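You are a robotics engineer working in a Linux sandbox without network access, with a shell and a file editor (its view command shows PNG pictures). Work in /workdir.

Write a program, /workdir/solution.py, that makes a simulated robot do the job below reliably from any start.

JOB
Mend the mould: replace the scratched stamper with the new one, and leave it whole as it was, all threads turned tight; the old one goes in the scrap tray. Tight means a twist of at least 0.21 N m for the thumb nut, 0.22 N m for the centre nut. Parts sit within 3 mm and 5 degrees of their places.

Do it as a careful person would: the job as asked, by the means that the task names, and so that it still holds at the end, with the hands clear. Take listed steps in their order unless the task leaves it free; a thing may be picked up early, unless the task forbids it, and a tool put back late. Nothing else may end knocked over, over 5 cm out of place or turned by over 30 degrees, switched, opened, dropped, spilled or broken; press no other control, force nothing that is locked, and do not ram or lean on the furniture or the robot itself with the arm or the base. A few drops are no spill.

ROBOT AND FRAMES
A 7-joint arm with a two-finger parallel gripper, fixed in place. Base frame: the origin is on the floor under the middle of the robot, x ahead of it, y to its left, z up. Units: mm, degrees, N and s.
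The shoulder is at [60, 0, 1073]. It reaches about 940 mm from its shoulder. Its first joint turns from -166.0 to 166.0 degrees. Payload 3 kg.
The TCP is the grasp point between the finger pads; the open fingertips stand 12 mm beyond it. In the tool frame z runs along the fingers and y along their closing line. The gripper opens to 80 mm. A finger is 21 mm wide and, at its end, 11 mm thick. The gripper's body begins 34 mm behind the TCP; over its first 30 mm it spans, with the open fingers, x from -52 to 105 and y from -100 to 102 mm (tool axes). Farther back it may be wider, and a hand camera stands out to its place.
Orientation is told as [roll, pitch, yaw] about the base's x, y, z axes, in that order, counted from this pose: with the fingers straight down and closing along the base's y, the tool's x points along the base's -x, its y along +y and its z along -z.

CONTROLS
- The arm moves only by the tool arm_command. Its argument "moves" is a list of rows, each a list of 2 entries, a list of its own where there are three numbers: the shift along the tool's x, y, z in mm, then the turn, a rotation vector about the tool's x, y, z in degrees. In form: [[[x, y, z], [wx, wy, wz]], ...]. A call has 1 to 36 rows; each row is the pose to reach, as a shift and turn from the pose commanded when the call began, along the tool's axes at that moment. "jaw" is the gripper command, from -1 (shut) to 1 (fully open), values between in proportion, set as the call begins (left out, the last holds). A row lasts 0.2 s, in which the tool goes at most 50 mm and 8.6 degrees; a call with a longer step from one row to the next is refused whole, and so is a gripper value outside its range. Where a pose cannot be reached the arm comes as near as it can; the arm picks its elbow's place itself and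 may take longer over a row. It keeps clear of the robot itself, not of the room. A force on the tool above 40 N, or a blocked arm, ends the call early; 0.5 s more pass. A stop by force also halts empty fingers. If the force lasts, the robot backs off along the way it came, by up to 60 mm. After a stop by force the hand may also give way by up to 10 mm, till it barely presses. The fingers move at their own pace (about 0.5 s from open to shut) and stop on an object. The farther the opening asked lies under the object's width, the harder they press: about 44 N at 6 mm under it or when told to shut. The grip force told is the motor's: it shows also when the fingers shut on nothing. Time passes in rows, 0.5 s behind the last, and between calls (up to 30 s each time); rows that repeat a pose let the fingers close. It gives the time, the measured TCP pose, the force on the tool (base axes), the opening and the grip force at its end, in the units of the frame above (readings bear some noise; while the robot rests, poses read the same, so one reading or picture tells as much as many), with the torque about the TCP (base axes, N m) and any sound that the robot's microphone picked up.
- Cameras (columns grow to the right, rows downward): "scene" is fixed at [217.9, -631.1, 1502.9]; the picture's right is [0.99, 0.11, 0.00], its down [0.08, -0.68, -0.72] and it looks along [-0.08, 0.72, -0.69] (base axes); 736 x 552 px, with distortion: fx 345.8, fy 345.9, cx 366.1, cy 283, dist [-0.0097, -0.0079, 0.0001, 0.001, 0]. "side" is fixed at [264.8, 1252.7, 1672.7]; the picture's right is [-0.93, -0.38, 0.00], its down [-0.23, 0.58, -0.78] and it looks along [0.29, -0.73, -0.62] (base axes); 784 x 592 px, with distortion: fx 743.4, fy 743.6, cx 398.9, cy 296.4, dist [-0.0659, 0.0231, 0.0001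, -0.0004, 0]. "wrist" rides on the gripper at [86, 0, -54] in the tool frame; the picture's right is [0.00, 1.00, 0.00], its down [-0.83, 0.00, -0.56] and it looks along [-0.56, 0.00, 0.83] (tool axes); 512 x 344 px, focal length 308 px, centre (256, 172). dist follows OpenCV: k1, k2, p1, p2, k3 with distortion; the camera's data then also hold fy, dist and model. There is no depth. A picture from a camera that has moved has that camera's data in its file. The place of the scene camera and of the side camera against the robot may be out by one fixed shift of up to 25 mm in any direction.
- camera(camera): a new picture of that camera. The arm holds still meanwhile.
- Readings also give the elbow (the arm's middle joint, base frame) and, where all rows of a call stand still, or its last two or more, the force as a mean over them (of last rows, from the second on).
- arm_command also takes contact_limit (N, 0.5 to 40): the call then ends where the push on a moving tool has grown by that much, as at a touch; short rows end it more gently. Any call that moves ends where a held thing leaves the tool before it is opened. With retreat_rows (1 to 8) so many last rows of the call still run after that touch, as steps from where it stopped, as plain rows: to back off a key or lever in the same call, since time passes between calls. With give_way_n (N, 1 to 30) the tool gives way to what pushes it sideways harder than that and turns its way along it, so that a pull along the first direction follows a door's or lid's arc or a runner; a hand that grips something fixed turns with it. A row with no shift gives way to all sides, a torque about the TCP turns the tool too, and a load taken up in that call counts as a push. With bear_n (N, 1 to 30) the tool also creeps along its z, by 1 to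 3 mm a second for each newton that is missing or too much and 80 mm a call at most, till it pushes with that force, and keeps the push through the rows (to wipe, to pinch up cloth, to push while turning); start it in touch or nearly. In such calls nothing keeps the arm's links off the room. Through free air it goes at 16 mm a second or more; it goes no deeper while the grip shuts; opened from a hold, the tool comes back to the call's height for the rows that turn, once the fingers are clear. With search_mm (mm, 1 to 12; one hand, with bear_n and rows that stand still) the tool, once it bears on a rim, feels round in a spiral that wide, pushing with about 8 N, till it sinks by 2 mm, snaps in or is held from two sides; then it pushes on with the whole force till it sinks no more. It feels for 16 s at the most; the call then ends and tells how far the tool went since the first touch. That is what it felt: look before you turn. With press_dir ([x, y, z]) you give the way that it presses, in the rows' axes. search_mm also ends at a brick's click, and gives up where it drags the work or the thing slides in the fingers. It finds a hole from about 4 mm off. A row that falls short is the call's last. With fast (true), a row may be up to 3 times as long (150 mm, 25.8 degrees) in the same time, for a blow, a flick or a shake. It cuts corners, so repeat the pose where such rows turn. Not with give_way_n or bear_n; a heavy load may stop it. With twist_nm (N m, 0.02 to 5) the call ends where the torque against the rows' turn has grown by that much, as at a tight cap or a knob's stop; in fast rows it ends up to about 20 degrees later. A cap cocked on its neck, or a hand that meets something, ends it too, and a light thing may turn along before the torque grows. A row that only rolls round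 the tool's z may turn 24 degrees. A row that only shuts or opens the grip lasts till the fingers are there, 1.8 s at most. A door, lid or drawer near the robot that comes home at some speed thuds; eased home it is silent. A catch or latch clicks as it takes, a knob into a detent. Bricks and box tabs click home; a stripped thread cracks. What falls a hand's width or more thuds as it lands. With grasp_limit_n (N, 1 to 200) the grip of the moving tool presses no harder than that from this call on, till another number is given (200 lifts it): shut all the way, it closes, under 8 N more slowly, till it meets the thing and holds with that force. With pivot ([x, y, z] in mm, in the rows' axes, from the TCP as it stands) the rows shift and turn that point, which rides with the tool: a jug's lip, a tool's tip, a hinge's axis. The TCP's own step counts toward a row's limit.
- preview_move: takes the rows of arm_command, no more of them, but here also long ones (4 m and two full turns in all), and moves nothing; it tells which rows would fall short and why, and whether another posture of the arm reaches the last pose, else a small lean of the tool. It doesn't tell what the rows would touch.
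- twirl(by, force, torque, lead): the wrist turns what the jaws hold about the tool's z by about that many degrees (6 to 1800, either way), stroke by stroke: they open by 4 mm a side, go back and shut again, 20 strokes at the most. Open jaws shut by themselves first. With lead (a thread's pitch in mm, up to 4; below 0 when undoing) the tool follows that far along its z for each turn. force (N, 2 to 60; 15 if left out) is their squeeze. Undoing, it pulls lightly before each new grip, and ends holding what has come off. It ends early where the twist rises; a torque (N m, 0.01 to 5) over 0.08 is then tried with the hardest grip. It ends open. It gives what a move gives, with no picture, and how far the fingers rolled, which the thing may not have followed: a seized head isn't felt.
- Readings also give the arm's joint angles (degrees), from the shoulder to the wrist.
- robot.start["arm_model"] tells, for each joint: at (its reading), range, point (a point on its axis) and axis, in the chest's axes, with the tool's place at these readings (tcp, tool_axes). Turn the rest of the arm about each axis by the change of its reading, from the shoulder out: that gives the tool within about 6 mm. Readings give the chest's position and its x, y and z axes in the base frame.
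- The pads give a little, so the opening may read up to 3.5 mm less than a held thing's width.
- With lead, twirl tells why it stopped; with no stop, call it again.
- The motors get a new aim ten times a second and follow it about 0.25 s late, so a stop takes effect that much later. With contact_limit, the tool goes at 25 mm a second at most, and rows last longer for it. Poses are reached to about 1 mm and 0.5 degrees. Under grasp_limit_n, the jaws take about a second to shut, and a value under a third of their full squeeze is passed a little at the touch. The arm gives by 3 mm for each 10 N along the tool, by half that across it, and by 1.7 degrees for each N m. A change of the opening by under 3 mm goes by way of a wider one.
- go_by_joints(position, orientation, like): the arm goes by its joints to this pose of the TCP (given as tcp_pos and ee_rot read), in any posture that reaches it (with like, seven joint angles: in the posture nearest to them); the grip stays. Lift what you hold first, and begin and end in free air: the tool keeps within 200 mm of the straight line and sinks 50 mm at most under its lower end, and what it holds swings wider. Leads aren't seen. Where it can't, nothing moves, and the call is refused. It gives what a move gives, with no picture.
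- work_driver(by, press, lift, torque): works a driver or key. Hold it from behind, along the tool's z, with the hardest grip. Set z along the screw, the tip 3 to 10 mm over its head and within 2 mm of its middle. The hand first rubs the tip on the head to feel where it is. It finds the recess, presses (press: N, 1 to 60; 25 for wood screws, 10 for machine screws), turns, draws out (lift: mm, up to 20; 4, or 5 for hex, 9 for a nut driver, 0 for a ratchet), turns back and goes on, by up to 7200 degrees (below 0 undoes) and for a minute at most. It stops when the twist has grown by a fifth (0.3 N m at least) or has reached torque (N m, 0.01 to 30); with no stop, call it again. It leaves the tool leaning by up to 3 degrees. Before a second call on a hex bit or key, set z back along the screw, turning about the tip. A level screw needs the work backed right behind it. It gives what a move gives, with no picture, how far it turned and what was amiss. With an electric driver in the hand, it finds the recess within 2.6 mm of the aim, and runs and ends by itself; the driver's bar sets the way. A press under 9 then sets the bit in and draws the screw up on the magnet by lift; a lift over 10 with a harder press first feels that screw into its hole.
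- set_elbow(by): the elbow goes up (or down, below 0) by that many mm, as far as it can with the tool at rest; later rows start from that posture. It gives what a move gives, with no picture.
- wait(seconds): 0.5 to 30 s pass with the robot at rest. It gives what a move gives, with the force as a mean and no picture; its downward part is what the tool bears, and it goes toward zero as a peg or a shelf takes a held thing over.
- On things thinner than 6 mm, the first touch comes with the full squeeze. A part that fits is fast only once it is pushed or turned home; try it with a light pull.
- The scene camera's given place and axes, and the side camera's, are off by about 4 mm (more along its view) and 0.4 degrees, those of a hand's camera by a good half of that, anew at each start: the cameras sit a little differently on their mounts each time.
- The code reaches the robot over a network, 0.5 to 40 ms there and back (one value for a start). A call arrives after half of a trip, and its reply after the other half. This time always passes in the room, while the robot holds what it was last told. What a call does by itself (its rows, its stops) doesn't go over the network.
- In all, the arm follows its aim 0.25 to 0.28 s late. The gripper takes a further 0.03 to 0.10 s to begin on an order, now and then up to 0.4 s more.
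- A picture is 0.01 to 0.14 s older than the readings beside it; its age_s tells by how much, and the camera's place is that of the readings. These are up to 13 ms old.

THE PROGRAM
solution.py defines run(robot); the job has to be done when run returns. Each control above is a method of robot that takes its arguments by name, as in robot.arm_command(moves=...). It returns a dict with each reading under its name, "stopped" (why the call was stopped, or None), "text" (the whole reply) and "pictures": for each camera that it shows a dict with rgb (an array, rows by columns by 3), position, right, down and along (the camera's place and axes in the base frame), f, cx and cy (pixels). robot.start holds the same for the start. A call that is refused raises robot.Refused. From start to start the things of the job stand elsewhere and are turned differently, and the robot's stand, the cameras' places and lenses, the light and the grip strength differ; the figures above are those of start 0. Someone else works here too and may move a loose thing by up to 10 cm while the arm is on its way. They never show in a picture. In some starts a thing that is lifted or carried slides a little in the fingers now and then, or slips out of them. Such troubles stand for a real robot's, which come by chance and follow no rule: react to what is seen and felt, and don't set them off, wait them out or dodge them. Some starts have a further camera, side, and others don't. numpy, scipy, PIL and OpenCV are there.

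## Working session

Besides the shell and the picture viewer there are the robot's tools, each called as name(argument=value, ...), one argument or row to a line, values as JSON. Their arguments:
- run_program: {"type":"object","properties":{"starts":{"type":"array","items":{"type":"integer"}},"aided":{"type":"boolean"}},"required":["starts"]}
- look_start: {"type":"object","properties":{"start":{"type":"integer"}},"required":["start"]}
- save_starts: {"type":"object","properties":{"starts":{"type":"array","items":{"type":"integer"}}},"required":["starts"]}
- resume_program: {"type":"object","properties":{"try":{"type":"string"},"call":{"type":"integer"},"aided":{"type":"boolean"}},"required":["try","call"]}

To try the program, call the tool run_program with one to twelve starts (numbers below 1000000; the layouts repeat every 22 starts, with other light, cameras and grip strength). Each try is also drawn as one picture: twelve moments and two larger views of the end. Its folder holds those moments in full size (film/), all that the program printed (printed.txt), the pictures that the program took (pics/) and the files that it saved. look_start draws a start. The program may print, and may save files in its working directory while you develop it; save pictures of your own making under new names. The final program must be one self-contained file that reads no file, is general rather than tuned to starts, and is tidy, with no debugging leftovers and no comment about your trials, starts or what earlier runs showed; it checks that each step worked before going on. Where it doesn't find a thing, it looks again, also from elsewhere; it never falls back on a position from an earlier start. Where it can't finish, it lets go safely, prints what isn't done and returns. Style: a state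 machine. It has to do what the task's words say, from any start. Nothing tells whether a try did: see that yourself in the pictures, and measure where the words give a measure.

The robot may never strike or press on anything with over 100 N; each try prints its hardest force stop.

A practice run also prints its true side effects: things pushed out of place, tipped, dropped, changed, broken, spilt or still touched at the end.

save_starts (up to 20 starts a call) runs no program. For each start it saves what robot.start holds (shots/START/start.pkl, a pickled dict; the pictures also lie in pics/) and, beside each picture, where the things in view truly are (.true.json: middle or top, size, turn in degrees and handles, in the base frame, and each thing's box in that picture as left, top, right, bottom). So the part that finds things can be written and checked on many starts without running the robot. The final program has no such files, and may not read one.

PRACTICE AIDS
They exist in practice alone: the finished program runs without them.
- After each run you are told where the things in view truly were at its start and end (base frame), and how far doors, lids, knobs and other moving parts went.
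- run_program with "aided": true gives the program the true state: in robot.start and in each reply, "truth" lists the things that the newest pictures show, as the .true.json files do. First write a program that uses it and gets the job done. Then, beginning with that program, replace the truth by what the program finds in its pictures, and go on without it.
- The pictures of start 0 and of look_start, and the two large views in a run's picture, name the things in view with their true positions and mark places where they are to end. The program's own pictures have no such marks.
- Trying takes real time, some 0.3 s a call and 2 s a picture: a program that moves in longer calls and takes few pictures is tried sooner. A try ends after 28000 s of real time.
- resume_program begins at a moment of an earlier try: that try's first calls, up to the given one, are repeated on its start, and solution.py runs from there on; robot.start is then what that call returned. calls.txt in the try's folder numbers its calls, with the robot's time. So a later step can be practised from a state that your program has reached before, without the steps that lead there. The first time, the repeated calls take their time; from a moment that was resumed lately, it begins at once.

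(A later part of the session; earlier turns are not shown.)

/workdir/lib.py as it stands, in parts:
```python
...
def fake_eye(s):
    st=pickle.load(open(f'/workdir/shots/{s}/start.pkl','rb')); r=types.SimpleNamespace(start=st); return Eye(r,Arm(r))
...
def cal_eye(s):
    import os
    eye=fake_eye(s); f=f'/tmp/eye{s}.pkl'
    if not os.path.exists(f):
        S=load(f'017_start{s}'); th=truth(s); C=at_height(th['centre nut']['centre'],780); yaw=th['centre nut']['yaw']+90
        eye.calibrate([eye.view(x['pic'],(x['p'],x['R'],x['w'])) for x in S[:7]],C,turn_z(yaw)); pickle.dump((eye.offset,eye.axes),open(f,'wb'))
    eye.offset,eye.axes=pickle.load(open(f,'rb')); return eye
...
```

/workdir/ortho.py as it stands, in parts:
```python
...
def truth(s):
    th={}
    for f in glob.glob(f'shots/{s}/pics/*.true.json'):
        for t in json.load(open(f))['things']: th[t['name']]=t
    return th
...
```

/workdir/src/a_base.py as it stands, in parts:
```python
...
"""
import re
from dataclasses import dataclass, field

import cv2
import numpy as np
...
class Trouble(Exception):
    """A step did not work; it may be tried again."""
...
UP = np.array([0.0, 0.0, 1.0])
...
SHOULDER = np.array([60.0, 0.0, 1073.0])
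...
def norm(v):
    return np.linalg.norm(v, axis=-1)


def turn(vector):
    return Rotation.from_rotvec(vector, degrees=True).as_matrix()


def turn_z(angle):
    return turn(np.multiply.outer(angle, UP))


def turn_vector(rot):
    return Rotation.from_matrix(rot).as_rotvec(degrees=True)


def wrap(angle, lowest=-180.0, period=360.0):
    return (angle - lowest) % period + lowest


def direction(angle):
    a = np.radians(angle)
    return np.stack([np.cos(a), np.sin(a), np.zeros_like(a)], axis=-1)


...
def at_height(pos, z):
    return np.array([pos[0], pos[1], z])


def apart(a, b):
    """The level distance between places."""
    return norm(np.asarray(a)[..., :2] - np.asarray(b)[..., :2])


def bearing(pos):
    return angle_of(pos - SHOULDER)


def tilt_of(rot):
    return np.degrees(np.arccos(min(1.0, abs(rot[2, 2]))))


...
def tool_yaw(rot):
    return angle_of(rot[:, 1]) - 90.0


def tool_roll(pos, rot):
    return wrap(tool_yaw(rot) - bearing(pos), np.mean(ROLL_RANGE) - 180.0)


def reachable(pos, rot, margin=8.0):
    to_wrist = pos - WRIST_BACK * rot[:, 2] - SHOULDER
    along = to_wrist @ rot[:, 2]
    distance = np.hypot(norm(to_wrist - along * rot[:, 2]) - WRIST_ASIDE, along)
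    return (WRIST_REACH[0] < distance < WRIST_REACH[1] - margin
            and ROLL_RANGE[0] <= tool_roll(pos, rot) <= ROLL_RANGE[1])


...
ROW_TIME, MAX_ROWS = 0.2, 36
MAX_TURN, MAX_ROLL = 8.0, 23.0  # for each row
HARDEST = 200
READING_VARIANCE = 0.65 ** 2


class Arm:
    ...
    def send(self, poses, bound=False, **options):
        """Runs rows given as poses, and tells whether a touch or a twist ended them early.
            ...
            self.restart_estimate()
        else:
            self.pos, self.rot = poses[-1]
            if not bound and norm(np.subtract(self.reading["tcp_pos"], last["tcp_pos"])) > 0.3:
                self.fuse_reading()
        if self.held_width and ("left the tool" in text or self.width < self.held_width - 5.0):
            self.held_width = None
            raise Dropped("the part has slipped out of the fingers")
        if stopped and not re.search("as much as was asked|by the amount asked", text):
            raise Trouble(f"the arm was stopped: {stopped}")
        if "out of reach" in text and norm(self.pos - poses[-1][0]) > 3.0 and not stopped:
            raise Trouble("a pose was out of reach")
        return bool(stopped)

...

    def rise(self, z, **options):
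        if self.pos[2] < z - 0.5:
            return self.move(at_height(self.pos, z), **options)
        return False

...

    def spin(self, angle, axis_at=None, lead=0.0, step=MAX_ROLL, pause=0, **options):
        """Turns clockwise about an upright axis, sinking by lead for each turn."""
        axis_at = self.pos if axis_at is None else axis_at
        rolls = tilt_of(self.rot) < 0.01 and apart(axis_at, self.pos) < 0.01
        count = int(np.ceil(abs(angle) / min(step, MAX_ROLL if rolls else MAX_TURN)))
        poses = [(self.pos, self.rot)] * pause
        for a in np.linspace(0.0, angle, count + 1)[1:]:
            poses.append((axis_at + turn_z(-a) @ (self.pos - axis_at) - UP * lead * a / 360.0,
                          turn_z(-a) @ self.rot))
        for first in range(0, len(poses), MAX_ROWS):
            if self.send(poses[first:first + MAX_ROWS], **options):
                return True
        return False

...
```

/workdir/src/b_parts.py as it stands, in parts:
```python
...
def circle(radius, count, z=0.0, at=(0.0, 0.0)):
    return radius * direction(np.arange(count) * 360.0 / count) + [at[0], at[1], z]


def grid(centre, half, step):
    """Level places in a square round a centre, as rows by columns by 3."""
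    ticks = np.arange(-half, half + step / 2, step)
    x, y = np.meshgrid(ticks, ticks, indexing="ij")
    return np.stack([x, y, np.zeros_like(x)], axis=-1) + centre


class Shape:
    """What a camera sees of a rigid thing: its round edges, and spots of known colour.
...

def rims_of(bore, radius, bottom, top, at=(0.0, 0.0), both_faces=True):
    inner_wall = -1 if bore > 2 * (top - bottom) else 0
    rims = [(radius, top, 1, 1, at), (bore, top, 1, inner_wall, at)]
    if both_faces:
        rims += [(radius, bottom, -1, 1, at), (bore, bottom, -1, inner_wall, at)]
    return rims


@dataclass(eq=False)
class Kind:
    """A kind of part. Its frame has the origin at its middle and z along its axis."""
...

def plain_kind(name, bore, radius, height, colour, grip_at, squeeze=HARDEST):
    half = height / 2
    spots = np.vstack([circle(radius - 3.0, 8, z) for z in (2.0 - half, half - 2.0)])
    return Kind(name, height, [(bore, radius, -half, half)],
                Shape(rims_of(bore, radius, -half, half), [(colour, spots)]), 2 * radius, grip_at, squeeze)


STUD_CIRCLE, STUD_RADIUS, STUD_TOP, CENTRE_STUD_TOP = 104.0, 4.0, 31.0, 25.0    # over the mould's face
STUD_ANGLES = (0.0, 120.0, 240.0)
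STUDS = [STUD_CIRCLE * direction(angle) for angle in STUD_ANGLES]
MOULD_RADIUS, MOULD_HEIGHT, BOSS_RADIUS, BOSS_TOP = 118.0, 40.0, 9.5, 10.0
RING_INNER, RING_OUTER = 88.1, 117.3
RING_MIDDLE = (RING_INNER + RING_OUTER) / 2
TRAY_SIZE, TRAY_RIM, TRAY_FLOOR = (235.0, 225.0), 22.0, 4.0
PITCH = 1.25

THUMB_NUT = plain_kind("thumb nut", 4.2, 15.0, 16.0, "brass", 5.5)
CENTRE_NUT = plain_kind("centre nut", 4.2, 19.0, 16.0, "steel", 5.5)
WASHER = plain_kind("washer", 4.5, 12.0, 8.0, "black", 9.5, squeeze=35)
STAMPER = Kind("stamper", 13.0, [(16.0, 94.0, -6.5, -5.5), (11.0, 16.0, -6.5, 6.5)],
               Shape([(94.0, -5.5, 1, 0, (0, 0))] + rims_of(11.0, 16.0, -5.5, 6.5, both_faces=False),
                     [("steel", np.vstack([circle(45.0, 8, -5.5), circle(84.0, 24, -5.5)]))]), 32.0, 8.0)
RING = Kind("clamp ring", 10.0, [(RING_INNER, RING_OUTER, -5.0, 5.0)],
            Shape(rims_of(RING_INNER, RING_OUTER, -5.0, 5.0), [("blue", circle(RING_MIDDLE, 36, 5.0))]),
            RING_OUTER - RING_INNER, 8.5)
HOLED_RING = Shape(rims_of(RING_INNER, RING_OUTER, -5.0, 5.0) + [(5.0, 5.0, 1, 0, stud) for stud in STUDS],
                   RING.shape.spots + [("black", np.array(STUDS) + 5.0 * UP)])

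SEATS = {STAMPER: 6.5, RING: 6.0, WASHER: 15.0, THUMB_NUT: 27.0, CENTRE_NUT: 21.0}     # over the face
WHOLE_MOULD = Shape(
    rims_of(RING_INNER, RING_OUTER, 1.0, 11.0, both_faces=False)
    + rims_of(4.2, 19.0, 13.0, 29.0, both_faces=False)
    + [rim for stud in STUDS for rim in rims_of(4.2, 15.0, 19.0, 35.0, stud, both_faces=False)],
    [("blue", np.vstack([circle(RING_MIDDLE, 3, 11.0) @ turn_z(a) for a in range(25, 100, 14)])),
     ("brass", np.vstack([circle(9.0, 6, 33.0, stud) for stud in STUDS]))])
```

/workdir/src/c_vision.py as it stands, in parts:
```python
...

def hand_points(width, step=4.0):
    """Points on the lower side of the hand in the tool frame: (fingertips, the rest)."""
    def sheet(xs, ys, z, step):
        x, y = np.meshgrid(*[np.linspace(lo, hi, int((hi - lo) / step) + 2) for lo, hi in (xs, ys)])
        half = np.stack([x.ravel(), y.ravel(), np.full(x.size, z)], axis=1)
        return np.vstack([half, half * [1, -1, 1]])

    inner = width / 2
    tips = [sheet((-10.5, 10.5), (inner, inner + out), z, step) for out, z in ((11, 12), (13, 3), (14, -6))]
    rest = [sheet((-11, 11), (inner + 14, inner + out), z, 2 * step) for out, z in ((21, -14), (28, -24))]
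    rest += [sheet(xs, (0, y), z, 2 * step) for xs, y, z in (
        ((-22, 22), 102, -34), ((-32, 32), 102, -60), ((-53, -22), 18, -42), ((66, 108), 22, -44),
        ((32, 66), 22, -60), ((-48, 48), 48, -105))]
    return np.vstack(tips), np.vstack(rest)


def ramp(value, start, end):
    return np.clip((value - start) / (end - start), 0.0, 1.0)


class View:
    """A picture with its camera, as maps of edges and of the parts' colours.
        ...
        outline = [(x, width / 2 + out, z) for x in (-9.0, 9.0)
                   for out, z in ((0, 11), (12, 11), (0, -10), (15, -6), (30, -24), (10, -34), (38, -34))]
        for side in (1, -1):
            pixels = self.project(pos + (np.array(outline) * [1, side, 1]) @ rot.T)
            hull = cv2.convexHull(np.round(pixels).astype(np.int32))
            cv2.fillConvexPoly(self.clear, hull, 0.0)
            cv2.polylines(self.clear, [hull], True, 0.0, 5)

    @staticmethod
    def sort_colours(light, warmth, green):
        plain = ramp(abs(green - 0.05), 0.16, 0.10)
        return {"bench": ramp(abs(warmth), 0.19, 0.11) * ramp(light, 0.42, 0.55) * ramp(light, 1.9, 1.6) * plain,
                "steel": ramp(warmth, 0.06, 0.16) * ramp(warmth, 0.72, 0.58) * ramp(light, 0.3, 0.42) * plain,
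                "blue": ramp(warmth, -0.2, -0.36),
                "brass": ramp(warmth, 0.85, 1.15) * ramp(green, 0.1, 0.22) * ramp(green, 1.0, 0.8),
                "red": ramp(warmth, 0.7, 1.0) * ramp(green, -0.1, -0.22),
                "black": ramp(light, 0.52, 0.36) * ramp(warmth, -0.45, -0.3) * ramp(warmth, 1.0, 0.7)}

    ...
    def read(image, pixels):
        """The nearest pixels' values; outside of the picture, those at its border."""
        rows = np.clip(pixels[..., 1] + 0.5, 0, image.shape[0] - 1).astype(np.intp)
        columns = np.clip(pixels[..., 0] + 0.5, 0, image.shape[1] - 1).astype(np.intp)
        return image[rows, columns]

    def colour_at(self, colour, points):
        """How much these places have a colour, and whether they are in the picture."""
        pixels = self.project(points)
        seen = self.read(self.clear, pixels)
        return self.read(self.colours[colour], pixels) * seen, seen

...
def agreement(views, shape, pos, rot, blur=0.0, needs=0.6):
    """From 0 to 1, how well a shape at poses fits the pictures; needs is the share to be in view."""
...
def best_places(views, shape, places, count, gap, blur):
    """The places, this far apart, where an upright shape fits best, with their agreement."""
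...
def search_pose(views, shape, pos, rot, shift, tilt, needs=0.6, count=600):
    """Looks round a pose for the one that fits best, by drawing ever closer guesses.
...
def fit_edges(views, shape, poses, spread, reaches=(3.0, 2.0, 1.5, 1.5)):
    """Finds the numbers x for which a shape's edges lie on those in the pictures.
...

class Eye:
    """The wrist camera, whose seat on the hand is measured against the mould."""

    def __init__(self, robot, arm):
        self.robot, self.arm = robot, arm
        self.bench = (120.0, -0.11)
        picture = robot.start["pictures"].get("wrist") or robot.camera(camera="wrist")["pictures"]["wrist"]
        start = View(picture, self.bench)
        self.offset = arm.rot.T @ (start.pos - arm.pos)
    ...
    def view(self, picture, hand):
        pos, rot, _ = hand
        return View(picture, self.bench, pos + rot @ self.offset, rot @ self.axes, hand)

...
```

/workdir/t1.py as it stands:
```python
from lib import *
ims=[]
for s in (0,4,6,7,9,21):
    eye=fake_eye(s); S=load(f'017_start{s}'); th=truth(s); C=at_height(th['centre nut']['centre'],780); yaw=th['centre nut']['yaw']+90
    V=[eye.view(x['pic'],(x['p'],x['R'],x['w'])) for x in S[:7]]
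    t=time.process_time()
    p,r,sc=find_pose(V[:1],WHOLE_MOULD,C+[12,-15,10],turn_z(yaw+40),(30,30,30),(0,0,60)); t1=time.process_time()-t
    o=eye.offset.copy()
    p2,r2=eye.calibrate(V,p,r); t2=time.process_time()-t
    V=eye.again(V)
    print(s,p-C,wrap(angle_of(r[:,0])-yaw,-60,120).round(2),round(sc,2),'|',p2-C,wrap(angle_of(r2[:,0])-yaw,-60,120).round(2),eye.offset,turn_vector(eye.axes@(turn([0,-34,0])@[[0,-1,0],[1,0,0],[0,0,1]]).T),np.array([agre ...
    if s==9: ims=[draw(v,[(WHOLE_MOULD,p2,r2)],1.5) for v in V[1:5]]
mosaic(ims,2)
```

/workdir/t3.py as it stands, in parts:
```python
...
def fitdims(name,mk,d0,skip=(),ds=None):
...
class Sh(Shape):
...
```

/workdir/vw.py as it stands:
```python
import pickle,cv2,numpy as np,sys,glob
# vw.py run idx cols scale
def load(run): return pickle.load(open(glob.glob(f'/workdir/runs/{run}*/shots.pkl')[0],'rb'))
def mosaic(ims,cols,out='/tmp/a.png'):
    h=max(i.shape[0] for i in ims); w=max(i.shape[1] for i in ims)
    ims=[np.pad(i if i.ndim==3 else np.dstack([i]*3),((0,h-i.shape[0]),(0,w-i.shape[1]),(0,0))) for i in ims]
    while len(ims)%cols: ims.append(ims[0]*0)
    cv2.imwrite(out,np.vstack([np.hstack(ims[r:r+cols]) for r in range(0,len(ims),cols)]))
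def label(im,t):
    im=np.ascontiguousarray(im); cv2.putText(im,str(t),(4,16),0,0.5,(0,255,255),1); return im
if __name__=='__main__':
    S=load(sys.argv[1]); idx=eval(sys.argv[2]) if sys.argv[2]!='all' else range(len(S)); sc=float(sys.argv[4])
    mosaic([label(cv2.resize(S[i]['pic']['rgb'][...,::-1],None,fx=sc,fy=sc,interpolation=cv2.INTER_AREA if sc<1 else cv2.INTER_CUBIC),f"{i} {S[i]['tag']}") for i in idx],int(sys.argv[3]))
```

```bash
cd /workdir && cat > t4.py <<'E'
from t3 import *
def mk(d): return Sh([(d[0],d[8],1,1,O),(d[1],11,1,-1,O),(d[2],d[3],1,1,O),(d[4],29,1,0,O)]+[r for s in STUDS for r in ((d[5],d[6],1,1,s),(d[7],35,1,0,s))]+[(d[9],1,-1,-1,O)],[117,88,19,4.2]+[15,4.2]*3+[88],WHOLE_MOULD.spots)
d0=np.array([117,88,19,28.5,4.3,15,34.5,4.3,11,88.])
for s in (0,4,6,7,9,21):
    eye=cal_eye(s); S=load(f'017_start{s}'); th=truth(s); C=at_height(th['centre nut']['centre'],780); R=turn_z(th['centre nut']['yaw']+90)
    V=[eye.view(x['pic'],(x['p'],x['R'],x['w'])) for x in S[:7]]
    class Dyn: pass
    spread=np.r_[[1]*10,[3]*3,[.5]*3,[.5]*3,([.4]*3+[.12]*3)*7]
    holder={}
    def poses(x):
        holder['sh'].__dict__.update(mk(d0+x[:10]).__dict__); out=[]
        for v,e in zip(V,x[19:].reshape(-1,6)):
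            shift=v.hand[1]@x[10:13]+e[:3]; back=turn(v.hand[1]@x[13:16]+e[3:]).T
            out.append((v.pos+back@(C+x[16:19]-v.pos-shift),back@R))
        return out
    holder['sh']=mk(d0)
    x=fit_edges(V,holder['sh'],poses,spread,(3,3,2,1.5,1.5,1.5))
    print(s,d0+x[:10],eye.offset+x[10:13],x[16:19],x[19:].reshape(-1,6).std(0))
E
python3 t4.py; python3 - <<'E'
import sys; sys.path.insert(0,'/workdir')
from vw import *
a=load('017_start9'); b=load('014_start0')
z=lambda im,x0,y0,x1,y1,k:cv2.resize(im[y0:y1,x0:x1,::-1],None,fx=k,fy=k,interpolation=cv2.INTER_CUBIC)
mosaic([z(a[1]['pic']['rgb'],120,160,200,230,6),z(a[8]['pic']['rgb'],230,250,330,340,5),z(b[1]['pic']['rgb'],190,150,400,300,2.5)],3)
E
```

```text
0 [117.05  87.9   18.93  28.45   4.28  14.92  34.33   4.26  10.9   87.95] [ 85.56   0.45 -55.16] [ 0.06 -0.22 -0.  ] [0.17 0.11 0.32 0.08 0.06 0.09]
4 [117.    87.85  18.9   28.5    4.18  14.91  34.28   4.19  10.89  87.97] [ 87.28  -1.11 -56.34] [-0.05 -0.39  0.21] [0.15 0.18 0.44 0.08 0.08 0.08]
6 [117.07  87.89  18.97  28.5    4.1   14.97  34.18   4.14  10.78  88.05] [ 85.5    1.22 -54.5 ] [-0.72  0.39  0.04] [0.11 0.22 0.17 0.05 0.08 0.05]
7 [117.09  87.82  19.07  28.44   3.82  14.99  33.95   3.84  10.57  88.13] [ 87.06  -1.24 -57.36] [-0.08  0.18  0.18] [0.17 0.29 0.46 0.08 0.06 0.1 ]
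9 [117.04  87.91  18.87  28.46   4.29  14.91  34.37   4.27  10.95  87.96] [ 88.22  -0.27 -56.94] [-0.31  0.17  0.35] [0.25 0.34 0.28 0.1  0.07 0.1 ]
21 [117.04  87.87  18.94  28.5    4.21  14.92  34.25   4.21  10.84  87.99] [ 84.66   0.47 -52.04] [ 0.13 -0.21  0.02] [0.16 0.09 0.39 0.06 0.08 0.08]
```

View /tmp/a.png

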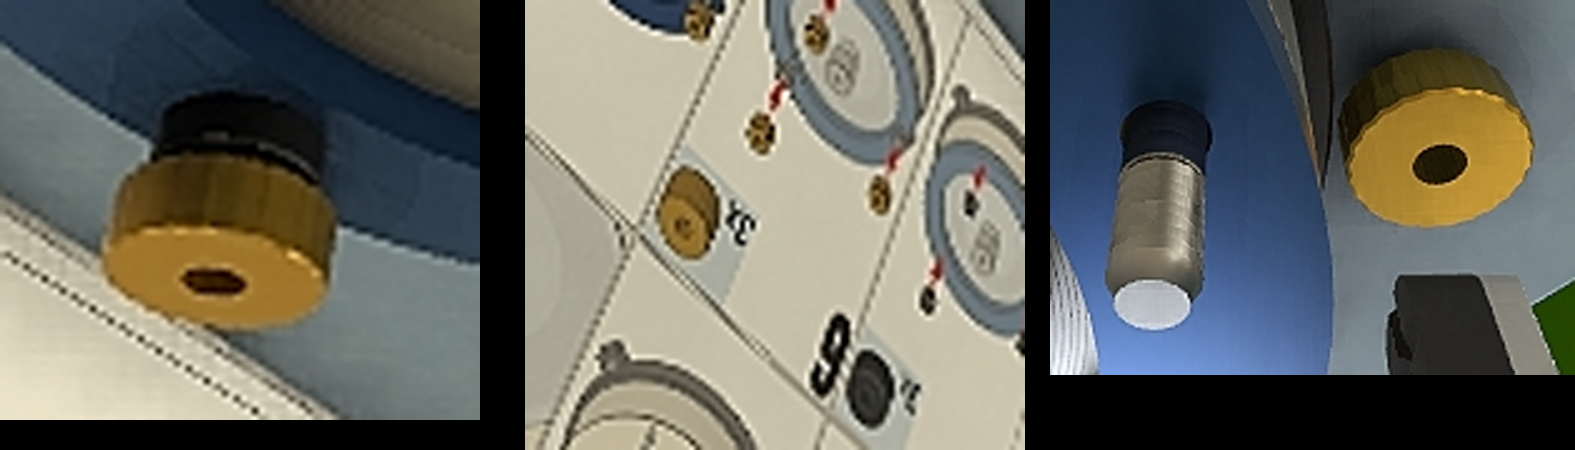

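```bash
cd /workdir && cat > t5.py <<'E'
from t3 import *
def plain2(K,h): return lambda d:Sh([(d[0],d[3],1,1,O),(d[1],h,1,0,O),(d[0],d[2],-1,1,O)],[K.radius,4.2,K.radius],K.shape.spots)
fitdims('thumb nut',plain2(THUMB_NUT,8),[14.9,4.3,-5,7.4])
fitdims('thick washer',plain2(WASHER,4),[11.9,4.4,-3.5,3.4],skip=('over thumb','held thumb','over washer','grip'))
fitdims('centre nut',plain2(CENTRE_NUT,8),[18.9,4.3,-7.5,7.5])
E
python3 t5.py
```

```text
thumb nut 31 [14.99  4.35 -3.49  7.46] rms pos [0.61 0.72 0.42] [-0.15 -0.17  0.33] res 0.18
thick washer 35 [11.96  4.51 -3.4   3.45] rms pos [0.6  0.65 0.63] [0.31 0.37 0.43] res 0.16
centre nut 9 [19.03  4.34 -7.54  7.51] rms pos [0.66 0.56 0.61] [-0.15 -0.41 -0.04] res 0.18
```

```bash
cd /workdir && cat runs/*/log.txt | grep -o '| .*' | sed -E 's/-?[0-9]+(\.[0-9]+)?/N/g' | tr '/' '\n' | sed 's/^[| ]*//' | sort | uniq -c | sort -rn | head -40 | cut -c1-330; python3 -c "import numpy,scipy,cv2;print(numpy.__version__,scipy.__version__,cv2.__version__)"; head -c 1500 runs/014_start0/calls.txt
```

```text
     35 stopped in row N: CONTACT
     28 
     27 m [N, N, N]
     20 stops so far: N, the hardest at N N
     16 m [N, N, N] 
     10 fingers rolled: N 
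      7 strokes: N
      5 stops so far: N, the hardest at N N 
      5 stopped in row N: the force on the tool changed by as much as was asked; the commanded pose now lies on the row's line, as far along as the tool got
      5 mean force: [N, N, N] 
      4 stopped in row N: the held thing left the tool; the commanded pose is now the measured one
      4 mean force: [N, N, N]
      3 strokes: N 
      3 stopped: the twist at the wrist rose to the torque asked for
      3 stopped in row N: the force on the tool passed its limit at N N (the readings are from after the stop); the commanded pose is now the measured one
      1 stopped in row N: the torque grew by the amount asked; the commanded pose is now the measured one
2.3.5 1.16.1 4.12.0
1 1.9 s arm_command
2 2.0 s camera
3 3.3 s arm_command
4 4.6 s arm_command
5 6.3 s arm_command
6 9.2 s arm_command
7 13.4 s arm_command
8 14.1 s arm_command
9 16.4 s arm_command
10 19.4 s arm_command
11 23.1 s arm_command
12 23.8 s arm_command
13 25.9 s arm_command
14 28.8 s arm_command
15 32.5 s arm_command
16 33.3 s arm_command
17 35.4 s arm_command
18 38.3 s arm_command
19 42.0 s arm_command
20 42.8 s arm_command
21 45.1 s arm_command
22 48.0 s arm_command
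23 51.7 s arm_command
24 52.4 s arm_command
25 54.8 s arm_command
26 57.7 s arm_command
27 61.4 s arm_command
28 62.1 s arm_command
29 64.4 s arm_command
30 67.3 s arm_command
31 71.1 s arm_command
32 71.8 s arm_command
33 73.9 s arm_command
34 77.3 s arm_command
35 78.6 s arm_command
36 82.3 s arm_command
37 83.0 s arm_command
38 85.3 s arm_command
39 88.2 s arm_command
40 90.2 s arm_command
41 91.3 s arm_command
42 93.5 s arm_command
43 93.5 s camera
44 94.2 s arm_command
45 96.2 s arm_command
46 98.7 s arm_command
47 98.7 s camera
48 100.9 s arm_command
49 102.4 s arm_command
50 103.5 s arm_command
51 103.5 s camera
52 104.5 s arm_command
53 107.4 s arm_command
54 107.4 s camera
55 108.9 s arm_command
56 111.4 s arm_command
57 111.4 s camera
58 113.2 s arm_command
59 113.2 s camera
60 113.9 s arm_command
61 116.4 s arm_command
62 117.7 s arm_command
63 117.7 s camera
64 119.3 s arm_command
65 120.7 s arm_command
66 121.6 s arm_command
67 121.6 s camera
68 122.5 s arm_command
69 126.0 s arm_command
70 126.1 s camera
71
```

View /workdir/start0/pics/000_side.png

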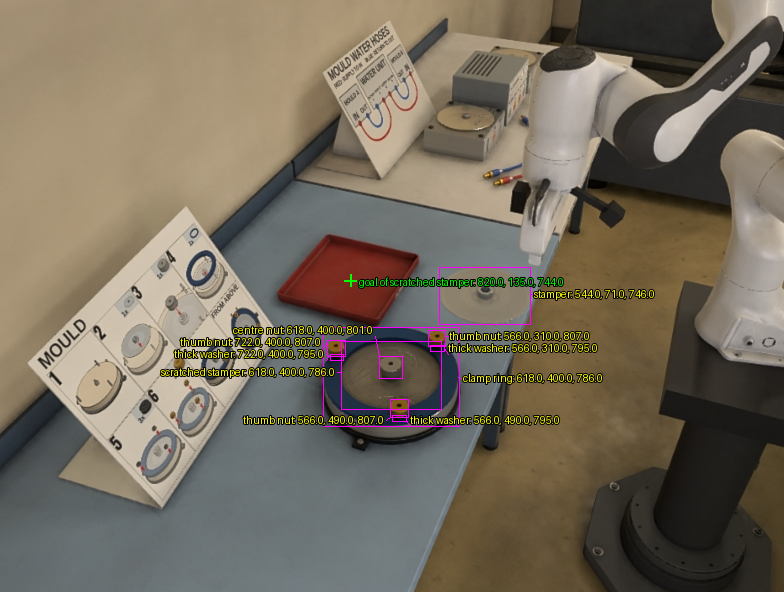

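```bash
cd /workdir && python3 - <<'E'
s=open('src/b_parts.py').read()
a=s.index('def rims_of'); b=s.index('@dataclass')
s=s[:a]+'''def top_rims(bore, radius, top, at=(0.0, 0.0), bevel=0.55):
    return [(radius, top - bevel, 1, 1, at), (bore, top, 1, 0, at)]


def bottom_rims(bore, radius, bottom, bevel=0.55):
    return [(radius, bottom + bevel, -1, 1, (0.0, 0.0)), (bore, bottom, -1, 0, (0.0, 0.0))]


def ring_rims(z, face):
    return [(RING_OUTER, z, face, 1, (0.0, 0.0)), (RING_INNER, z, face, -1, (0.0, 0.0))]


def body_spots(colour, radius, *heights):
    return [(colour, np.vstack([circle(radius, 8, z) for z in heights]))]


'''+s[b:]
a=s.index('def plain_kind'); 
s=s[:a]+'''STUD_CIRCLE, STUD_RADIUS, STUD_TOP, CENTRE_STUD_TOP = 104.0, 4.0, 31.0, 25.0    # over the mould's face
STUD_ANGLES = (0.0, 120.0, 240.0)
STUDS = [STUD_CIRCLE * direction(angle) for angle in STUD_ANGLES]
MOULD_RADIUS, MOULD_HEIGHT, BOSS_RADIUS, BOSS_TOP = 118.0, 40.0, 9.5, 10.0
RING_INNER, RING_OUTER = 87.95, 117.0
RING_MIDDLE = (RING_INNER + RING_OUTER) / 2
TRAY_SIZE, TRAY_RIM, TRAY_FLOOR = (235.0, 225.0), 22.0, 4.0
PITCH = 1.25

THUMB_NUT = Kind("thumb nut", 16.0, [(4.2, 15.0, -8.0, 8.0)],
                 Shape(top_rims(4.3, 14.95, 8.0) + [(14.95, -3.5, -1, 1, (0, 0)), (4.3, -8.0, -1, 0, (0, 0))],
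                       body_spots("brass", 12.0, -2.0, 6.0)), 30.0, 5.5)
CENTRE_NUT = Kind("centre nut", 16.0, [(4.2, 19.0, -8.0, 8.0)],
                  Shape(top_rims(4.3, 19.0, 8.0) + bottom_rims(4.3, 19.0, -8.0),
                        body_spots("steel", 14.0, 0.0, 8.0)), 38.0, 5.5)
WASHER = Kind("washer", 8.0, [(4.5, 12.0, -4.0, 4.0)],
              Shape(top_rims(4.5, 11.95, 4.0) + bottom_rims(4.5, 11.95, -4.0),
                    body_spots("black", 9.0, -2.0, 2.0)), 24.0, 9.5, squeeze=35)
STAMPER = Kind("stamper", 13.0, [(16.0, 94.0, -6.5, -5.5), (10.3, 16.0, -6.5, 6.5)],
               Shape([(94.05, -5.5, 1, 0, (0, 0))] + top_rims(10.35, 15.95, 6.5, bevel=0.4),
                     [("steel", np.vstack([circle(45.0, 8, -5.5), circle(84.0, 24, -5.5)]))]), 32.0, 8.0)
RING = Kind("clamp ring", 10.0, [(RING_INNER, RING_OUTER, -5.0, 5.0)],
            Shape(ring_rims(4.9, 1) + ring_rims(-4.9, -1), [("blue", circle(RING_MIDDLE, 36, 5.0))]),
            RING_OUTER - RING_INNER, 8.5)
HOLED_RING = Shape(ring_rims(4.9, 1) + ring_rims(-4.9, -1) + [(4.5, 5.0, 1, 0, stud) for stud in STUDS],
                   RING.shape.spots)

SEATS = {STAMPER: 6.5, RING: 6.0, WASHER: 15.0, THUMB_NUT: 27.0, CENTRE_NUT: 21.0}     # over the face
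WHOLE_MOULD = Shape(
    ring_rims(10.9, 1) + ring_rims(1.0, -1)[1:] + top_rims(4.2, 18.95, 29.0)
    + [rim for stud in STUDS for rim in top_rims(4.2, 14.95, 34.9, stud)],
    [("blue", np.vstack([circle(RING_MIDDLE, 3, 11.0) @ turn_z(a) for a in range(25, 100, 14)])),
     ("brass", np.vstack([circle(9.0, 6, 33.0, stud) for stud in STUDS]))])
MOULD_FROM_AFAR = Shape(ring_rims(11.0, 1) + top_rims(4.2, 19.0, 29.0)[:1],
                        [("blue", circle(RING_MIDDLE, 36, 11.0)), ("steel", circle(60.0, 12, 1.0))])


class Stage(Enum):
    MOUNTED = "still on the mould"
    LOOSE = "not at its place"
    PARKED = "lying on the bench"
    FITTED = "at its place"
    TIGHT = "turned tight"
    SCRAPPED = "in the scrap tray"


@dataclass(eq=False)
class Part:
    name: str
    kind: Kind
    seat: np.ndarray        # its middle when it is on the mould
    pos: np.ndarray         # where it was last known to be
    rot: np.ndarray
    stage: Stage = Stage.MOUNTED
    flat: bool = True       # known to lie level at that height
    turns: float = 0.0      # the length of a nut's thread, counted when it came off

    def surface(self):
        return self.pos + self.kind.surface @ self.rot.T
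'''
open('src/b_parts.py','w').write(s)

s=open('src/a_base.py').read()
s=s.replace("from dataclasses import dataclass, field\n","from dataclasses import dataclass\nfrom enum import Enum, auto\n").replace("import re\n","")
a=s.index('        if stopped and not re.search'); b=s.index('    def rise')
s=s[:a]+'''        if stopped and ("passed its limit" in text or not FEELING & set(options)):
            raise Trouble(f"the arm was stopped: {stopped}")
        if "out of reach" in text and norm(self.pos - poses[-1][0]) > 3.0 and not stopped:
            raise Trouble("a pose was out of reach")
        return bool(stopped)

    def run(self, poses, **options):
        return any(self.send(poses[first:first + MAX_ROWS], **options) for first in range(0, len(poses), MAX_ROWS))

    def line(self, pos, rot):
        """The straight way to a pose, turning the way round that the last joint allows.

        It gives the poses at shares of the way, and the angle turned in all.
        """
        start, yaw = self.pos, tool_yaw(self.rot)
        swing = wrap(bearing(pos) - bearing(start)) + tool_roll(pos, rot) - tool_roll(start, self.rot)
        slant = turn_z(-yaw) @ self.rot
        change = turn_vector(slant.T @ turn_z(-yaw - swing) @ rot)
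        return (lambda t: (start + t * (pos - start), turn_z(yaw + t * swing) @ slant @ turn(t * change)),
                abs(swing) + norm(change))

    @staticmethod
    def shares(rows, gentle=True):
        """The shares of a way at which so many rows end, with a soft start and stop."""
        count = max(1, int(np.ceil(rows)))
        steps = np.r_[0.4, np.ones(count - 1), 0.45, 0.15] if gentle and count > 2 else np.ones(count)
        return np.cumsum(steps) / steps.sum()

    def move(self, pos, rot=None, speed=220.0, **options):
        way, angle = self.line(pos, self.rot if rot is None else rot)
        rows = max(norm(pos - self.pos) / (speed * ROW_TIME), angle / MAX_TURN)
        return self.run([way(t) for t in self.shares(rows, speed > 50.0)], **options)

'''+s[b:]
a=s.index('    def spin'); b=s.index('    @staticmethod\n    def jaw')
s=s[:a]+'''    def spin(self, angle, lead=0.0, step=MAX_ROLL, pause=0, **options):
        """Turns clockwise about the upright through the TCP, sinking by lead for each turn."""
        rolls = tilt_of(self.rot) < 1.0
        down = self.rot[:, 2] if rolls else -UP
        count = int(np.ceil(abs(angle) / min(step, MAX_ROLL if rolls else MAX_TURN)))
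        return self.run([(self.pos + down * lead * a / 360.0, turn(down * a) @ self.rot)
                         for a in np.r_[np.zeros(pause), np.linspace(0.0, angle, count + 1)[1:]]], **options)

'''+s[b:]
s=s.replace('READING_VARIANCE = 0.65 ** 2\n','READING_VARIANCE = 0.65 ** 2\nFEELING = {"contact_limit", "twist_nm", "bear_n"}   # options under which a call may end early\n')
open('src/a_base.py','w').write(s)
E
cat > src/d_bench.py <<'E'

# ---------------------------------------------------------------- the bench

WORK_RANGE = (340.0, 860.0)     # level distances from the shoulder at which things are handled


def disc(radius):
    return cv2.getStructuringElement(cv2.MORPH_ELLIPSE, (2 * radius + 1, 2 * radius + 1))


def blobs(mask, least):
    """The connected areas of a mask that have at least so many cells, the largest first."""
    _, labels, stats, _ = cv2.connectedComponentsWithStats(mask.astype(np.uint8))
    areas = stats[1:, cv2.CC_STAT_AREA]
    return [labels == k + 1 for k in np.argsort(-areas) if areas[k] >= least]


class Map:
    """Square cells over the bench."""

    def __init__(self, centre, half, cell):
        self.cell, self.places = cell, grid(centre, half, cell)
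        self.shape = self.places.shape[:2]

    def index(self, points):
        cells = np.round((points[..., :2] - self.places[0, 0, :2]) / self.cell)
        cells = np.clip(cells, 0, self.shape[0] - 1).astype(np.intp)
        return cells[..., 0], cells[..., 1]

    def depth_within(self, mask):
        return self.cell * cv2.distanceTransform(np.pad(mask, 1).astype(np.uint8), cv2.DIST_L2, 5)[1:-1, 1:-1]

    def box(self, mask):
        """The smallest rectangle round a mask: its middle, its angle and its sides."""
        middle, sides, angle = cv2.minAreaRect(self.places[mask][:, :2].astype(np.float32))
        return np.array([*middle, self.places[0, 0, 2]]), angle, np.array(sides) + self.cell


class Relief:
    """The heights of all that stands on the bench, against which poses of the hand are checked."""

    def __init__(self, cells, heights):
        self.cells, self.heights = cells, heights
        self.near, self.wide = cv2.dilate(heights, disc(1)), cv2.dilate(heights, disc(5))

    def gap(self, points, wide=True):
        return (points[..., 2] - (self.wide if wide else self.near)[self.cells.index(points)]).min(-1)

    def admits(self, pos, rot, opening):
        """Whether the hand can be at a pose, with its fingertips close to things."""
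        tips, rest = hand_points(opening)
        return (reachable(pos, rot) and self.gap(pos + tips @ rot.T, wide=False) > 0.6
                and self.gap(pos + rest @ rot.T) > 4.0)


class Bench:
    """What is known of the bench: where it is bare, and what stands on it."""

    def __init__(self, face, rot):
        self.face, self.rot = face, rot
        self.level = face[2] - MOULD_HEIGHT
        self.coarse = Map(at_height(face, self.level), 800.0, 4.0)
        self.fine = Map(at_height(face, self.level), 800.0, 1.5)
        self.steepness = np.zeros(self.coarse.shape)    # of the best view so far
        self.looks = {name: np.zeros(self.coarse.shape, bool) for name in ("bench", "red", "paper")}
        self.fixed = np.full(self.fine.shape, self.level, np.float32)
        self.tray = None
        self.stand(face, MOULD_RADIUS + 5.0, self.level + 14.0)
        self.stand(face, MOULD_RADIUS, face[2])
        self.stand(face, BOSS_RADIUS, face[2] + BOSS_TOP)
        self.stand(face, STUD_RADIUS, face[2] + CENTRE_STUD_TOP)
        for stud in STUDS:
            self.stand(face + rot @ stud, STUD_RADIUS, face[2] + STUD_TOP)

    def stand(self, centre, radius, top):
        inside = apart(self.fine.places, centre) <= radius
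        self.fixed[inside] = np.maximum(self.fixed[inside], top)

    def note(self, view):
        """Takes a picture into the map, where it looks down more steeply than the others."""
        places = self.coarse.places
        steepness = (view.pos[2] - self.level) / norm(places - view.pos)
        better = (view.colour_at("bench", places)[1] > 0) & (steepness > np.maximum(self.steepness, 0.5))
        self.steepness[better] = steepness[better]
        for name, mask in self.looks.items():
            mask[better] = view.colour_at(name, places[better])[0] > 0.5

    def bare(self):
        """The bare bench top that is joined to the mould."""
        mask = cv2.morphologyEx(self.looks["bench"].astype(np.uint8), cv2.MORPH_CLOSE, disc(1))
        mask = cv2.morphologyEx(mask, cv2.MORPH_OPEN, disc(3)) > 0
        joined = mask | (apart(self.coarse.places, self.face) < MOULD_RADIUS + 40.0)
        return mask & blobs(joined, 1)[0]

    def top(self):
        """The bench top with what stands on it."""
        outline = np.zeros(self.coarse.shape, np.uint8)
        cells = np.argwhere(self.bare())[:, ::-1].astype(np.int32)
        return cv2.fillConvexPoly(outline, cv2.convexHull(cells), 1) > 0 if len(cells) else outline > 0

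    def unseen_place(self, tried):
        """The middle of the largest patch within reach where the bench may go on unseen."""
        places = self.coarse.places
        out = apart(places, SHOULDER)
        wanted = (cv2.dilate(self.bare().astype(np.uint8), disc(2)) > 0) & (self.steepness == 0)
        wanted &= (out > WORK_RANGE[0]) & (out < WORK_RANGE[1] + 40.0) & (apart(places, self.face) < 680.0)
        for place in tried:
            wanted &= apart(places, place) > 110.0
        amount = cv2.blur(wanted.astype(np.float32), (61, 61), borderType=cv2.BORDER_CONSTANT) * 61 ** 2 * wanted
        return places[np.unravel_index(amount.argmax(), amount.shape)] if amount.max() > 30 else None

    def add_fixtures(self, stamper):
        """Enters the mould's lugs and nipples, and paper cards as wedges that lean away from it."""
        places, off_mould = self.coarse.places, apart(self.coarse.places, self.face)
        loose = self.looks["red"] | (apart(places, stamper.pos) < stamper.kind.radius + 12.0)
        fittings = ~self.bare() & ~loose & (self.steepness > 0) & (off_mould < MOULD_RADIUS + 34.0)
        fittings = cv2.morphologyEx(fittings.astype(np.uint8), cv2.MORPH_OPEN, disc(2)) > 0
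        heights = np.where(fittings & (off_mould > MOULD_RADIUS + 8.0), 20.0, 0.0)
        paper = self.looks["paper"] & ~loose & (off_mould > MOULD_RADIUS + 12.0)
        paper = cv2.morphologyEx(paper.astype(np.uint8), cv2.MORPH_CLOSE, disc(4))
        for card in blobs(cv2.morphologyEx(paper, cv2.MORPH_OPEN, disc(3)), 500):
            hull = cv2.convexHull(np.argwhere(card)[:, ::-1].astype(np.int32))
            area = cv2.fillConvexPoly(np.zeros(card.shape, np.uint8), hull, 1)
            foot = places[area > 0][off_mould[area > 0].argsort()[:20]].mean(0)
            back = at_height(foot - self.face, 0.0) / apart(foot, self.face)
            wedge = np.clip(1.8 * ((places - foot) @ back + 6.0), 0.0, 280.0)
            heights = np.maximum(heights, wedge * cv2.dilate(area, disc(2)))
        self.fixed = np.maximum(self.fixed, self.level + heights[self.coarse.index(self.fine.places)],
                                dtype=np.float32)

    def in_tray(self, places):
        """How far places lie inside of the tray's outline."""
        middle, angle, sides = self.tray
        return (sides / 2 - abs((places - middle) @ turn_z(angle))[..., :2]).min(-1)

    def relief(self, parts):
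        heights = self.fixed.copy()
        if self.tray:
            cells = self.fine.index(grid(self.tray[0], 180.0, 1.0))
            inside = self.in_tray(self.fine.places[cells])
            tray = np.select([inside > 12.0, inside > -2.0], [TRAY_FLOOR, TRAY_RIM], 0.0)
            heights[cells] = np.maximum(heights[cells], self.level + tray)
        for part in parts:
            points = part.surface()
            np.maximum.at(heights, self.fine.index(points), points[:, 2].astype(np.float32))
        return Relief(self.fine, heights)

    def room(self, parts, kept_free=()):
        """For each cell, how far it is to the nearest thing, and to the bench's edge."""
        places, top = self.coarse.places, self.top()
        taken = ~self.bare() & top
        taken |= self.fixed[self.fine.index(places)] > self.level + 1.0
        if self.tray:
            taken |= self.in_tray(places) > 0.0
        for centre, radius in [(part.pos, part.kind.radius) for part in parts] + list(kept_free):
            taken |= apart(places, centre) < radius
        return self.coarse.depth_within(~taken), self.coarse.depth_within(top)
E
python3 - <<'E'
s=open('/workdir/src/c_vision.py').read()
s=s.replace('''                "blue": ramp''','''                "paper": ramp(warmth, 0.08, 0.16) * ramp(warmth, 0.5, 0.42) * ramp(light, 1.15, 1.3) * plain,
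                "blue": ramp''')
s=s.replace("def hand_points(width, step=4.0):","@lru_cache(maxsize=None)\ndef hand_points(width, step=4.0):")
s=s.replace('''class Eye:''','''def mould_guesses(views):
    """The places within reach that look most like the mould's face, the best first."""
    places = grid(at_height(SHOULDER, 0.0), 900.0, 12.0).reshape(-1, 3)
    places = places[abs(apart(places, SHOULDER) - 620.0) < 280.0]
    places = np.vstack([places + z * UP for z in np.arange(SHOULDER[2] - 460.0, SHOULDER[2] - 120.0, 20.0)])
    found = [guess for view in views for guess in best_places([view], MOULD_FROM_AFAR, places, 2, 150.0, 2.0)]
    found = [search_pose(views, MOULD_FROM_AFAR, pos, np.eye(3), (60, 60, 50), (0, 0, 0), count=150)[0]
             for pos, _ in found] + [pos for pos, _ in found]
    scores = [sum(agreement([view], MOULD_FROM_AFAR, pos, np.eye(3), 2.0) ** 2 for view in views) for pos in found]
    guesses = []
    for k in np.argsort(scores)[::-1]:
        if scores[k] > 0.1 and all(apart(found[k], other) > 120.0 for other in guesses):
            guesses.append(found[k])
    return guesses


class Eye:''')
open('/workdir/src/c_vision.py','w').write(s)
s=open('/workdir/src/a_base.py').read()
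s=s.replace("from enum import Enum, auto\n","from enum import Enum, auto\nfrom functools import lru_cache\n")
open('/workdir/src/a_base.py','w').write(s)
E
rm -f /tmp/eye*.pkl; python3 t1.py; cat > t6.py <<'E'
from lib import *
for s in range(22):
    st=pickle.load(open(f'shots/{s}/start.pkl','rb')); C=at_height(truth(s)['centre nut']['centre'],780); out=[]
    for cams in (('scene','wrist','side'),('scene','wrist')):
        t=time.process_time(); eye=fake_eye(s)
        V=[View(st['pictures'][c],eye.bench) if c!='wrist' else eye.view(st['pictures'][c],(eye.arm.pos,eye.arm.rot,80)) for c in cams]
        g=mould_guesses(V); out.append(f"{[(p-C).round().tolist() for p in g[:2]]} {len(g)} {time.process_time()-t:.1f}s")
    print(s,*out,sep=' | ')
E
python3 t6.py
```

```text
0 [ 1.71 -0.3   1.41] -0.28 0.93 | [ 0.08 -0.26  0.11] -0.1 [ 85.57   0.63 -55.22] [ 0.08 -0.04  0.  ] [0.93 0.89 0.87 0.86 0.89 0.88 0.92] 0.9 8.2
4 [ 1.29  2.2  -1.56] -0.32 0.92 | [-0.04 -0.45  0.85] -0.14 [ 87.32  -0.85 -56.99] [ 0.13 -0.22 -0.25] [0.9  0.87 0.92 0.91 0.82 0.89 0.9 ] 0.9 8.0
6 [ 0.7  -3.95 -0.75] 0.06 0.91 | [-0.86  0.48  0.22] 0.09 [ 85.52   1.06 -54.62] [-0.26 -0.36 -0.13] [0.91 0.89 0.93 0.9  0.85 0.89 0.91] 0.9 8.2
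7 [ 3.35  2.43 -5.01] 0.28 0.91 | [-0.06  0.13  0.31] 0.04 [ 87.21  -1.32 -57.53] [-0.03 -0.36 -0.  ] [0.9  0.87 0.91 0.9  0.89 0.86 0.9 ] 0.9 8.0
9 [ 0.85  2.08 -1.73] 0.22 0.92 | [-0.39  0.19  1.48] -0.01 [ 88.17  -0.21 -58.  ] [ 0.03 -0.19  0.09] [0.83 0.88 0.9  0.86 0.87 0.85 0.86] 0.9 8.1
21 [ 1.37 -1.37  2.15] -0.02 0.92 | [ 0.16 -0.22  0.16] 0.14 [ 84.68   0.2  -52.16] [-0.18  0.07  0.  ] [0.92 0.87 0.89 0.89 0.91 0.88 0.91] 0.8 7.8
0 | [[6.0, 5.0, -13.0], [58.0, 170.0, -130.0]] 4 3.2s | [[6.0, -0.0, -6.0], [55.0, 157.0, -125.0]] 3 1.9s
1 | [[-3.0, 6.0, -13.0], [118.0, 2.0, -114.0]] 4 3.4s | [[-2.0, -1.0, 3.0], [122.0, 5.0, -117.0]] 3 1.9s
2 | [[1.0, -2.0, -9.0], [20.0, 138.0, -127.0]] 3 3.3s | [[3.0, -2.0, -9.0], [20.0, 138.0, -127.0]] 3 1.9s
3 | [[0.0, 8.0, -18.0], [59.0, 135.0, -116.0]] 3 2.9s | [[-8.0, 2.0, -31.0], [70.0, 151.0, -122.0]] 3 1.6s
4 | [[-5.0, -2.0, -27.0], [178.0, 20.0, -147.0]] 3 3.1s | [[-1.0, 3.0, -30.0], [178.0, 20.0, -147.0]] 2 1.9s
5 | [[4.0, -2.0, -26.0], [59.0, 124.0, -128.0]] 3 2.4s | [[-3.0, -6.0, -26.0], [48.0, 118.0, -121.0]] 2 1.1s
6 | [[-10.0, -1.0, -6.0], [140.0, -82.0, -167.0]] 3 2.7s | [[-11.0, -0.0, -17.0]] 1 1.6s
7 | [[-2.0, 5.0, -6.0], [-334.0, -224.0, -176.0]] 4 3.2s | [[-6.0, 6.0, -1.0], [136.0, -72.0, -167.0]] 3 1.9s
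8 | [[2.0, 4.0, -16.0], [36.0, 206.0, -127.0]] 4 3.1s | [[7.0, 1.0, -5.0], [36.0, 206.0, -127.0]] 3 1.7s
9 | [[5.0, -11.0, -15.0], [30.0, 109.0, -90.0]] 3 3.4s | [[7.0, 7.0, -29.0], [24.0, 158.0, -107.0]] 2 2.1s
10 | [[-7.0, 1.0, -6.0], [116.0, -128.0, -167.0]] 3 3.2s | [[-8.0, 1.0, 1.0], [104.0, 124.0, -127.0]] 2 1.6s
11 | [[0.0, 5.0, -18.0], [116.0, -114.0, -167.0]] 4 3.5s | [[-1.0, 2.0, -3.0], [104.0, 138.0, -167.0]] 3 1.9s
12 | [[-6.0, 4.0, -14.0], [114.0, -110.0, -147.0]] 3 3.0s | [[-12.0, 3.0, -11.0], [126.0, -74.0, -167.0]] 3 1.6s
13 | [[8.0, 1.0, -22.0], [-49.0, -237.0, -72.0]] 4 2.8s | [[10.0, 1.0, -28.0], [-43.0, -232.0, -79.0]] 3 1.5s
14 | [[3.0, -14.0, -25.0], [45.0, 171.0, -123.0]] 4 2.7s | [[8.0, 24.0, -47.0], [51.0, 148.0, -113.0]] 2 1.3s
15 | [[1.0, -16.0, -30.0], [102.0, 130.0, -147.0]] 4 3.2s | [[-8.0, -20.0, -25.0], [102.0, 130.0, -147.0]] 3 2.0s
16 | [[17.0, -4.0, -30.0], [176.0, -90.0, -167.0]] 2 2.7s | [[14.0, 4.0, -15.0]] 1 1.4s
17 | [[7.0, 4.0, -11.0], [118.0, -122.0, -67.0]] 4 3.0s | [[6.0, 4.0, -8.0], [-34.0, -225.0, -54.0]] 3 1.9s
18 | [[7.0, -3.0, -28.0], [20.0, -163.0, -175.0]] 4 3.2s | [[11.0, -7.0, -18.0], [66.0, 140.0, -167.0]] 3 1.7s
19 | [[10.0, 9.0, -15.0], [69.0, -139.0, -192.0]] 3 3.3s | [[11.0, 9.0, -13.0], [224.0, -19.0, -12.0]] 2 1.8s
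20 | [[7.0, 8.0, -19.0], [-14.0, -176.0, -208.0]] 4 3.2s | [[5.0, 6.0, -10.0], [96.0, 124.0, -167.0]] 3 1.8s
21 | [[13.0, -2.0, -19.0], [80.0, 101.0, -104.0]] 3 2.8s | [[15.0, -2.0, -23.0], [100.0, 154.0, -147.0]] 3 1.7s
```

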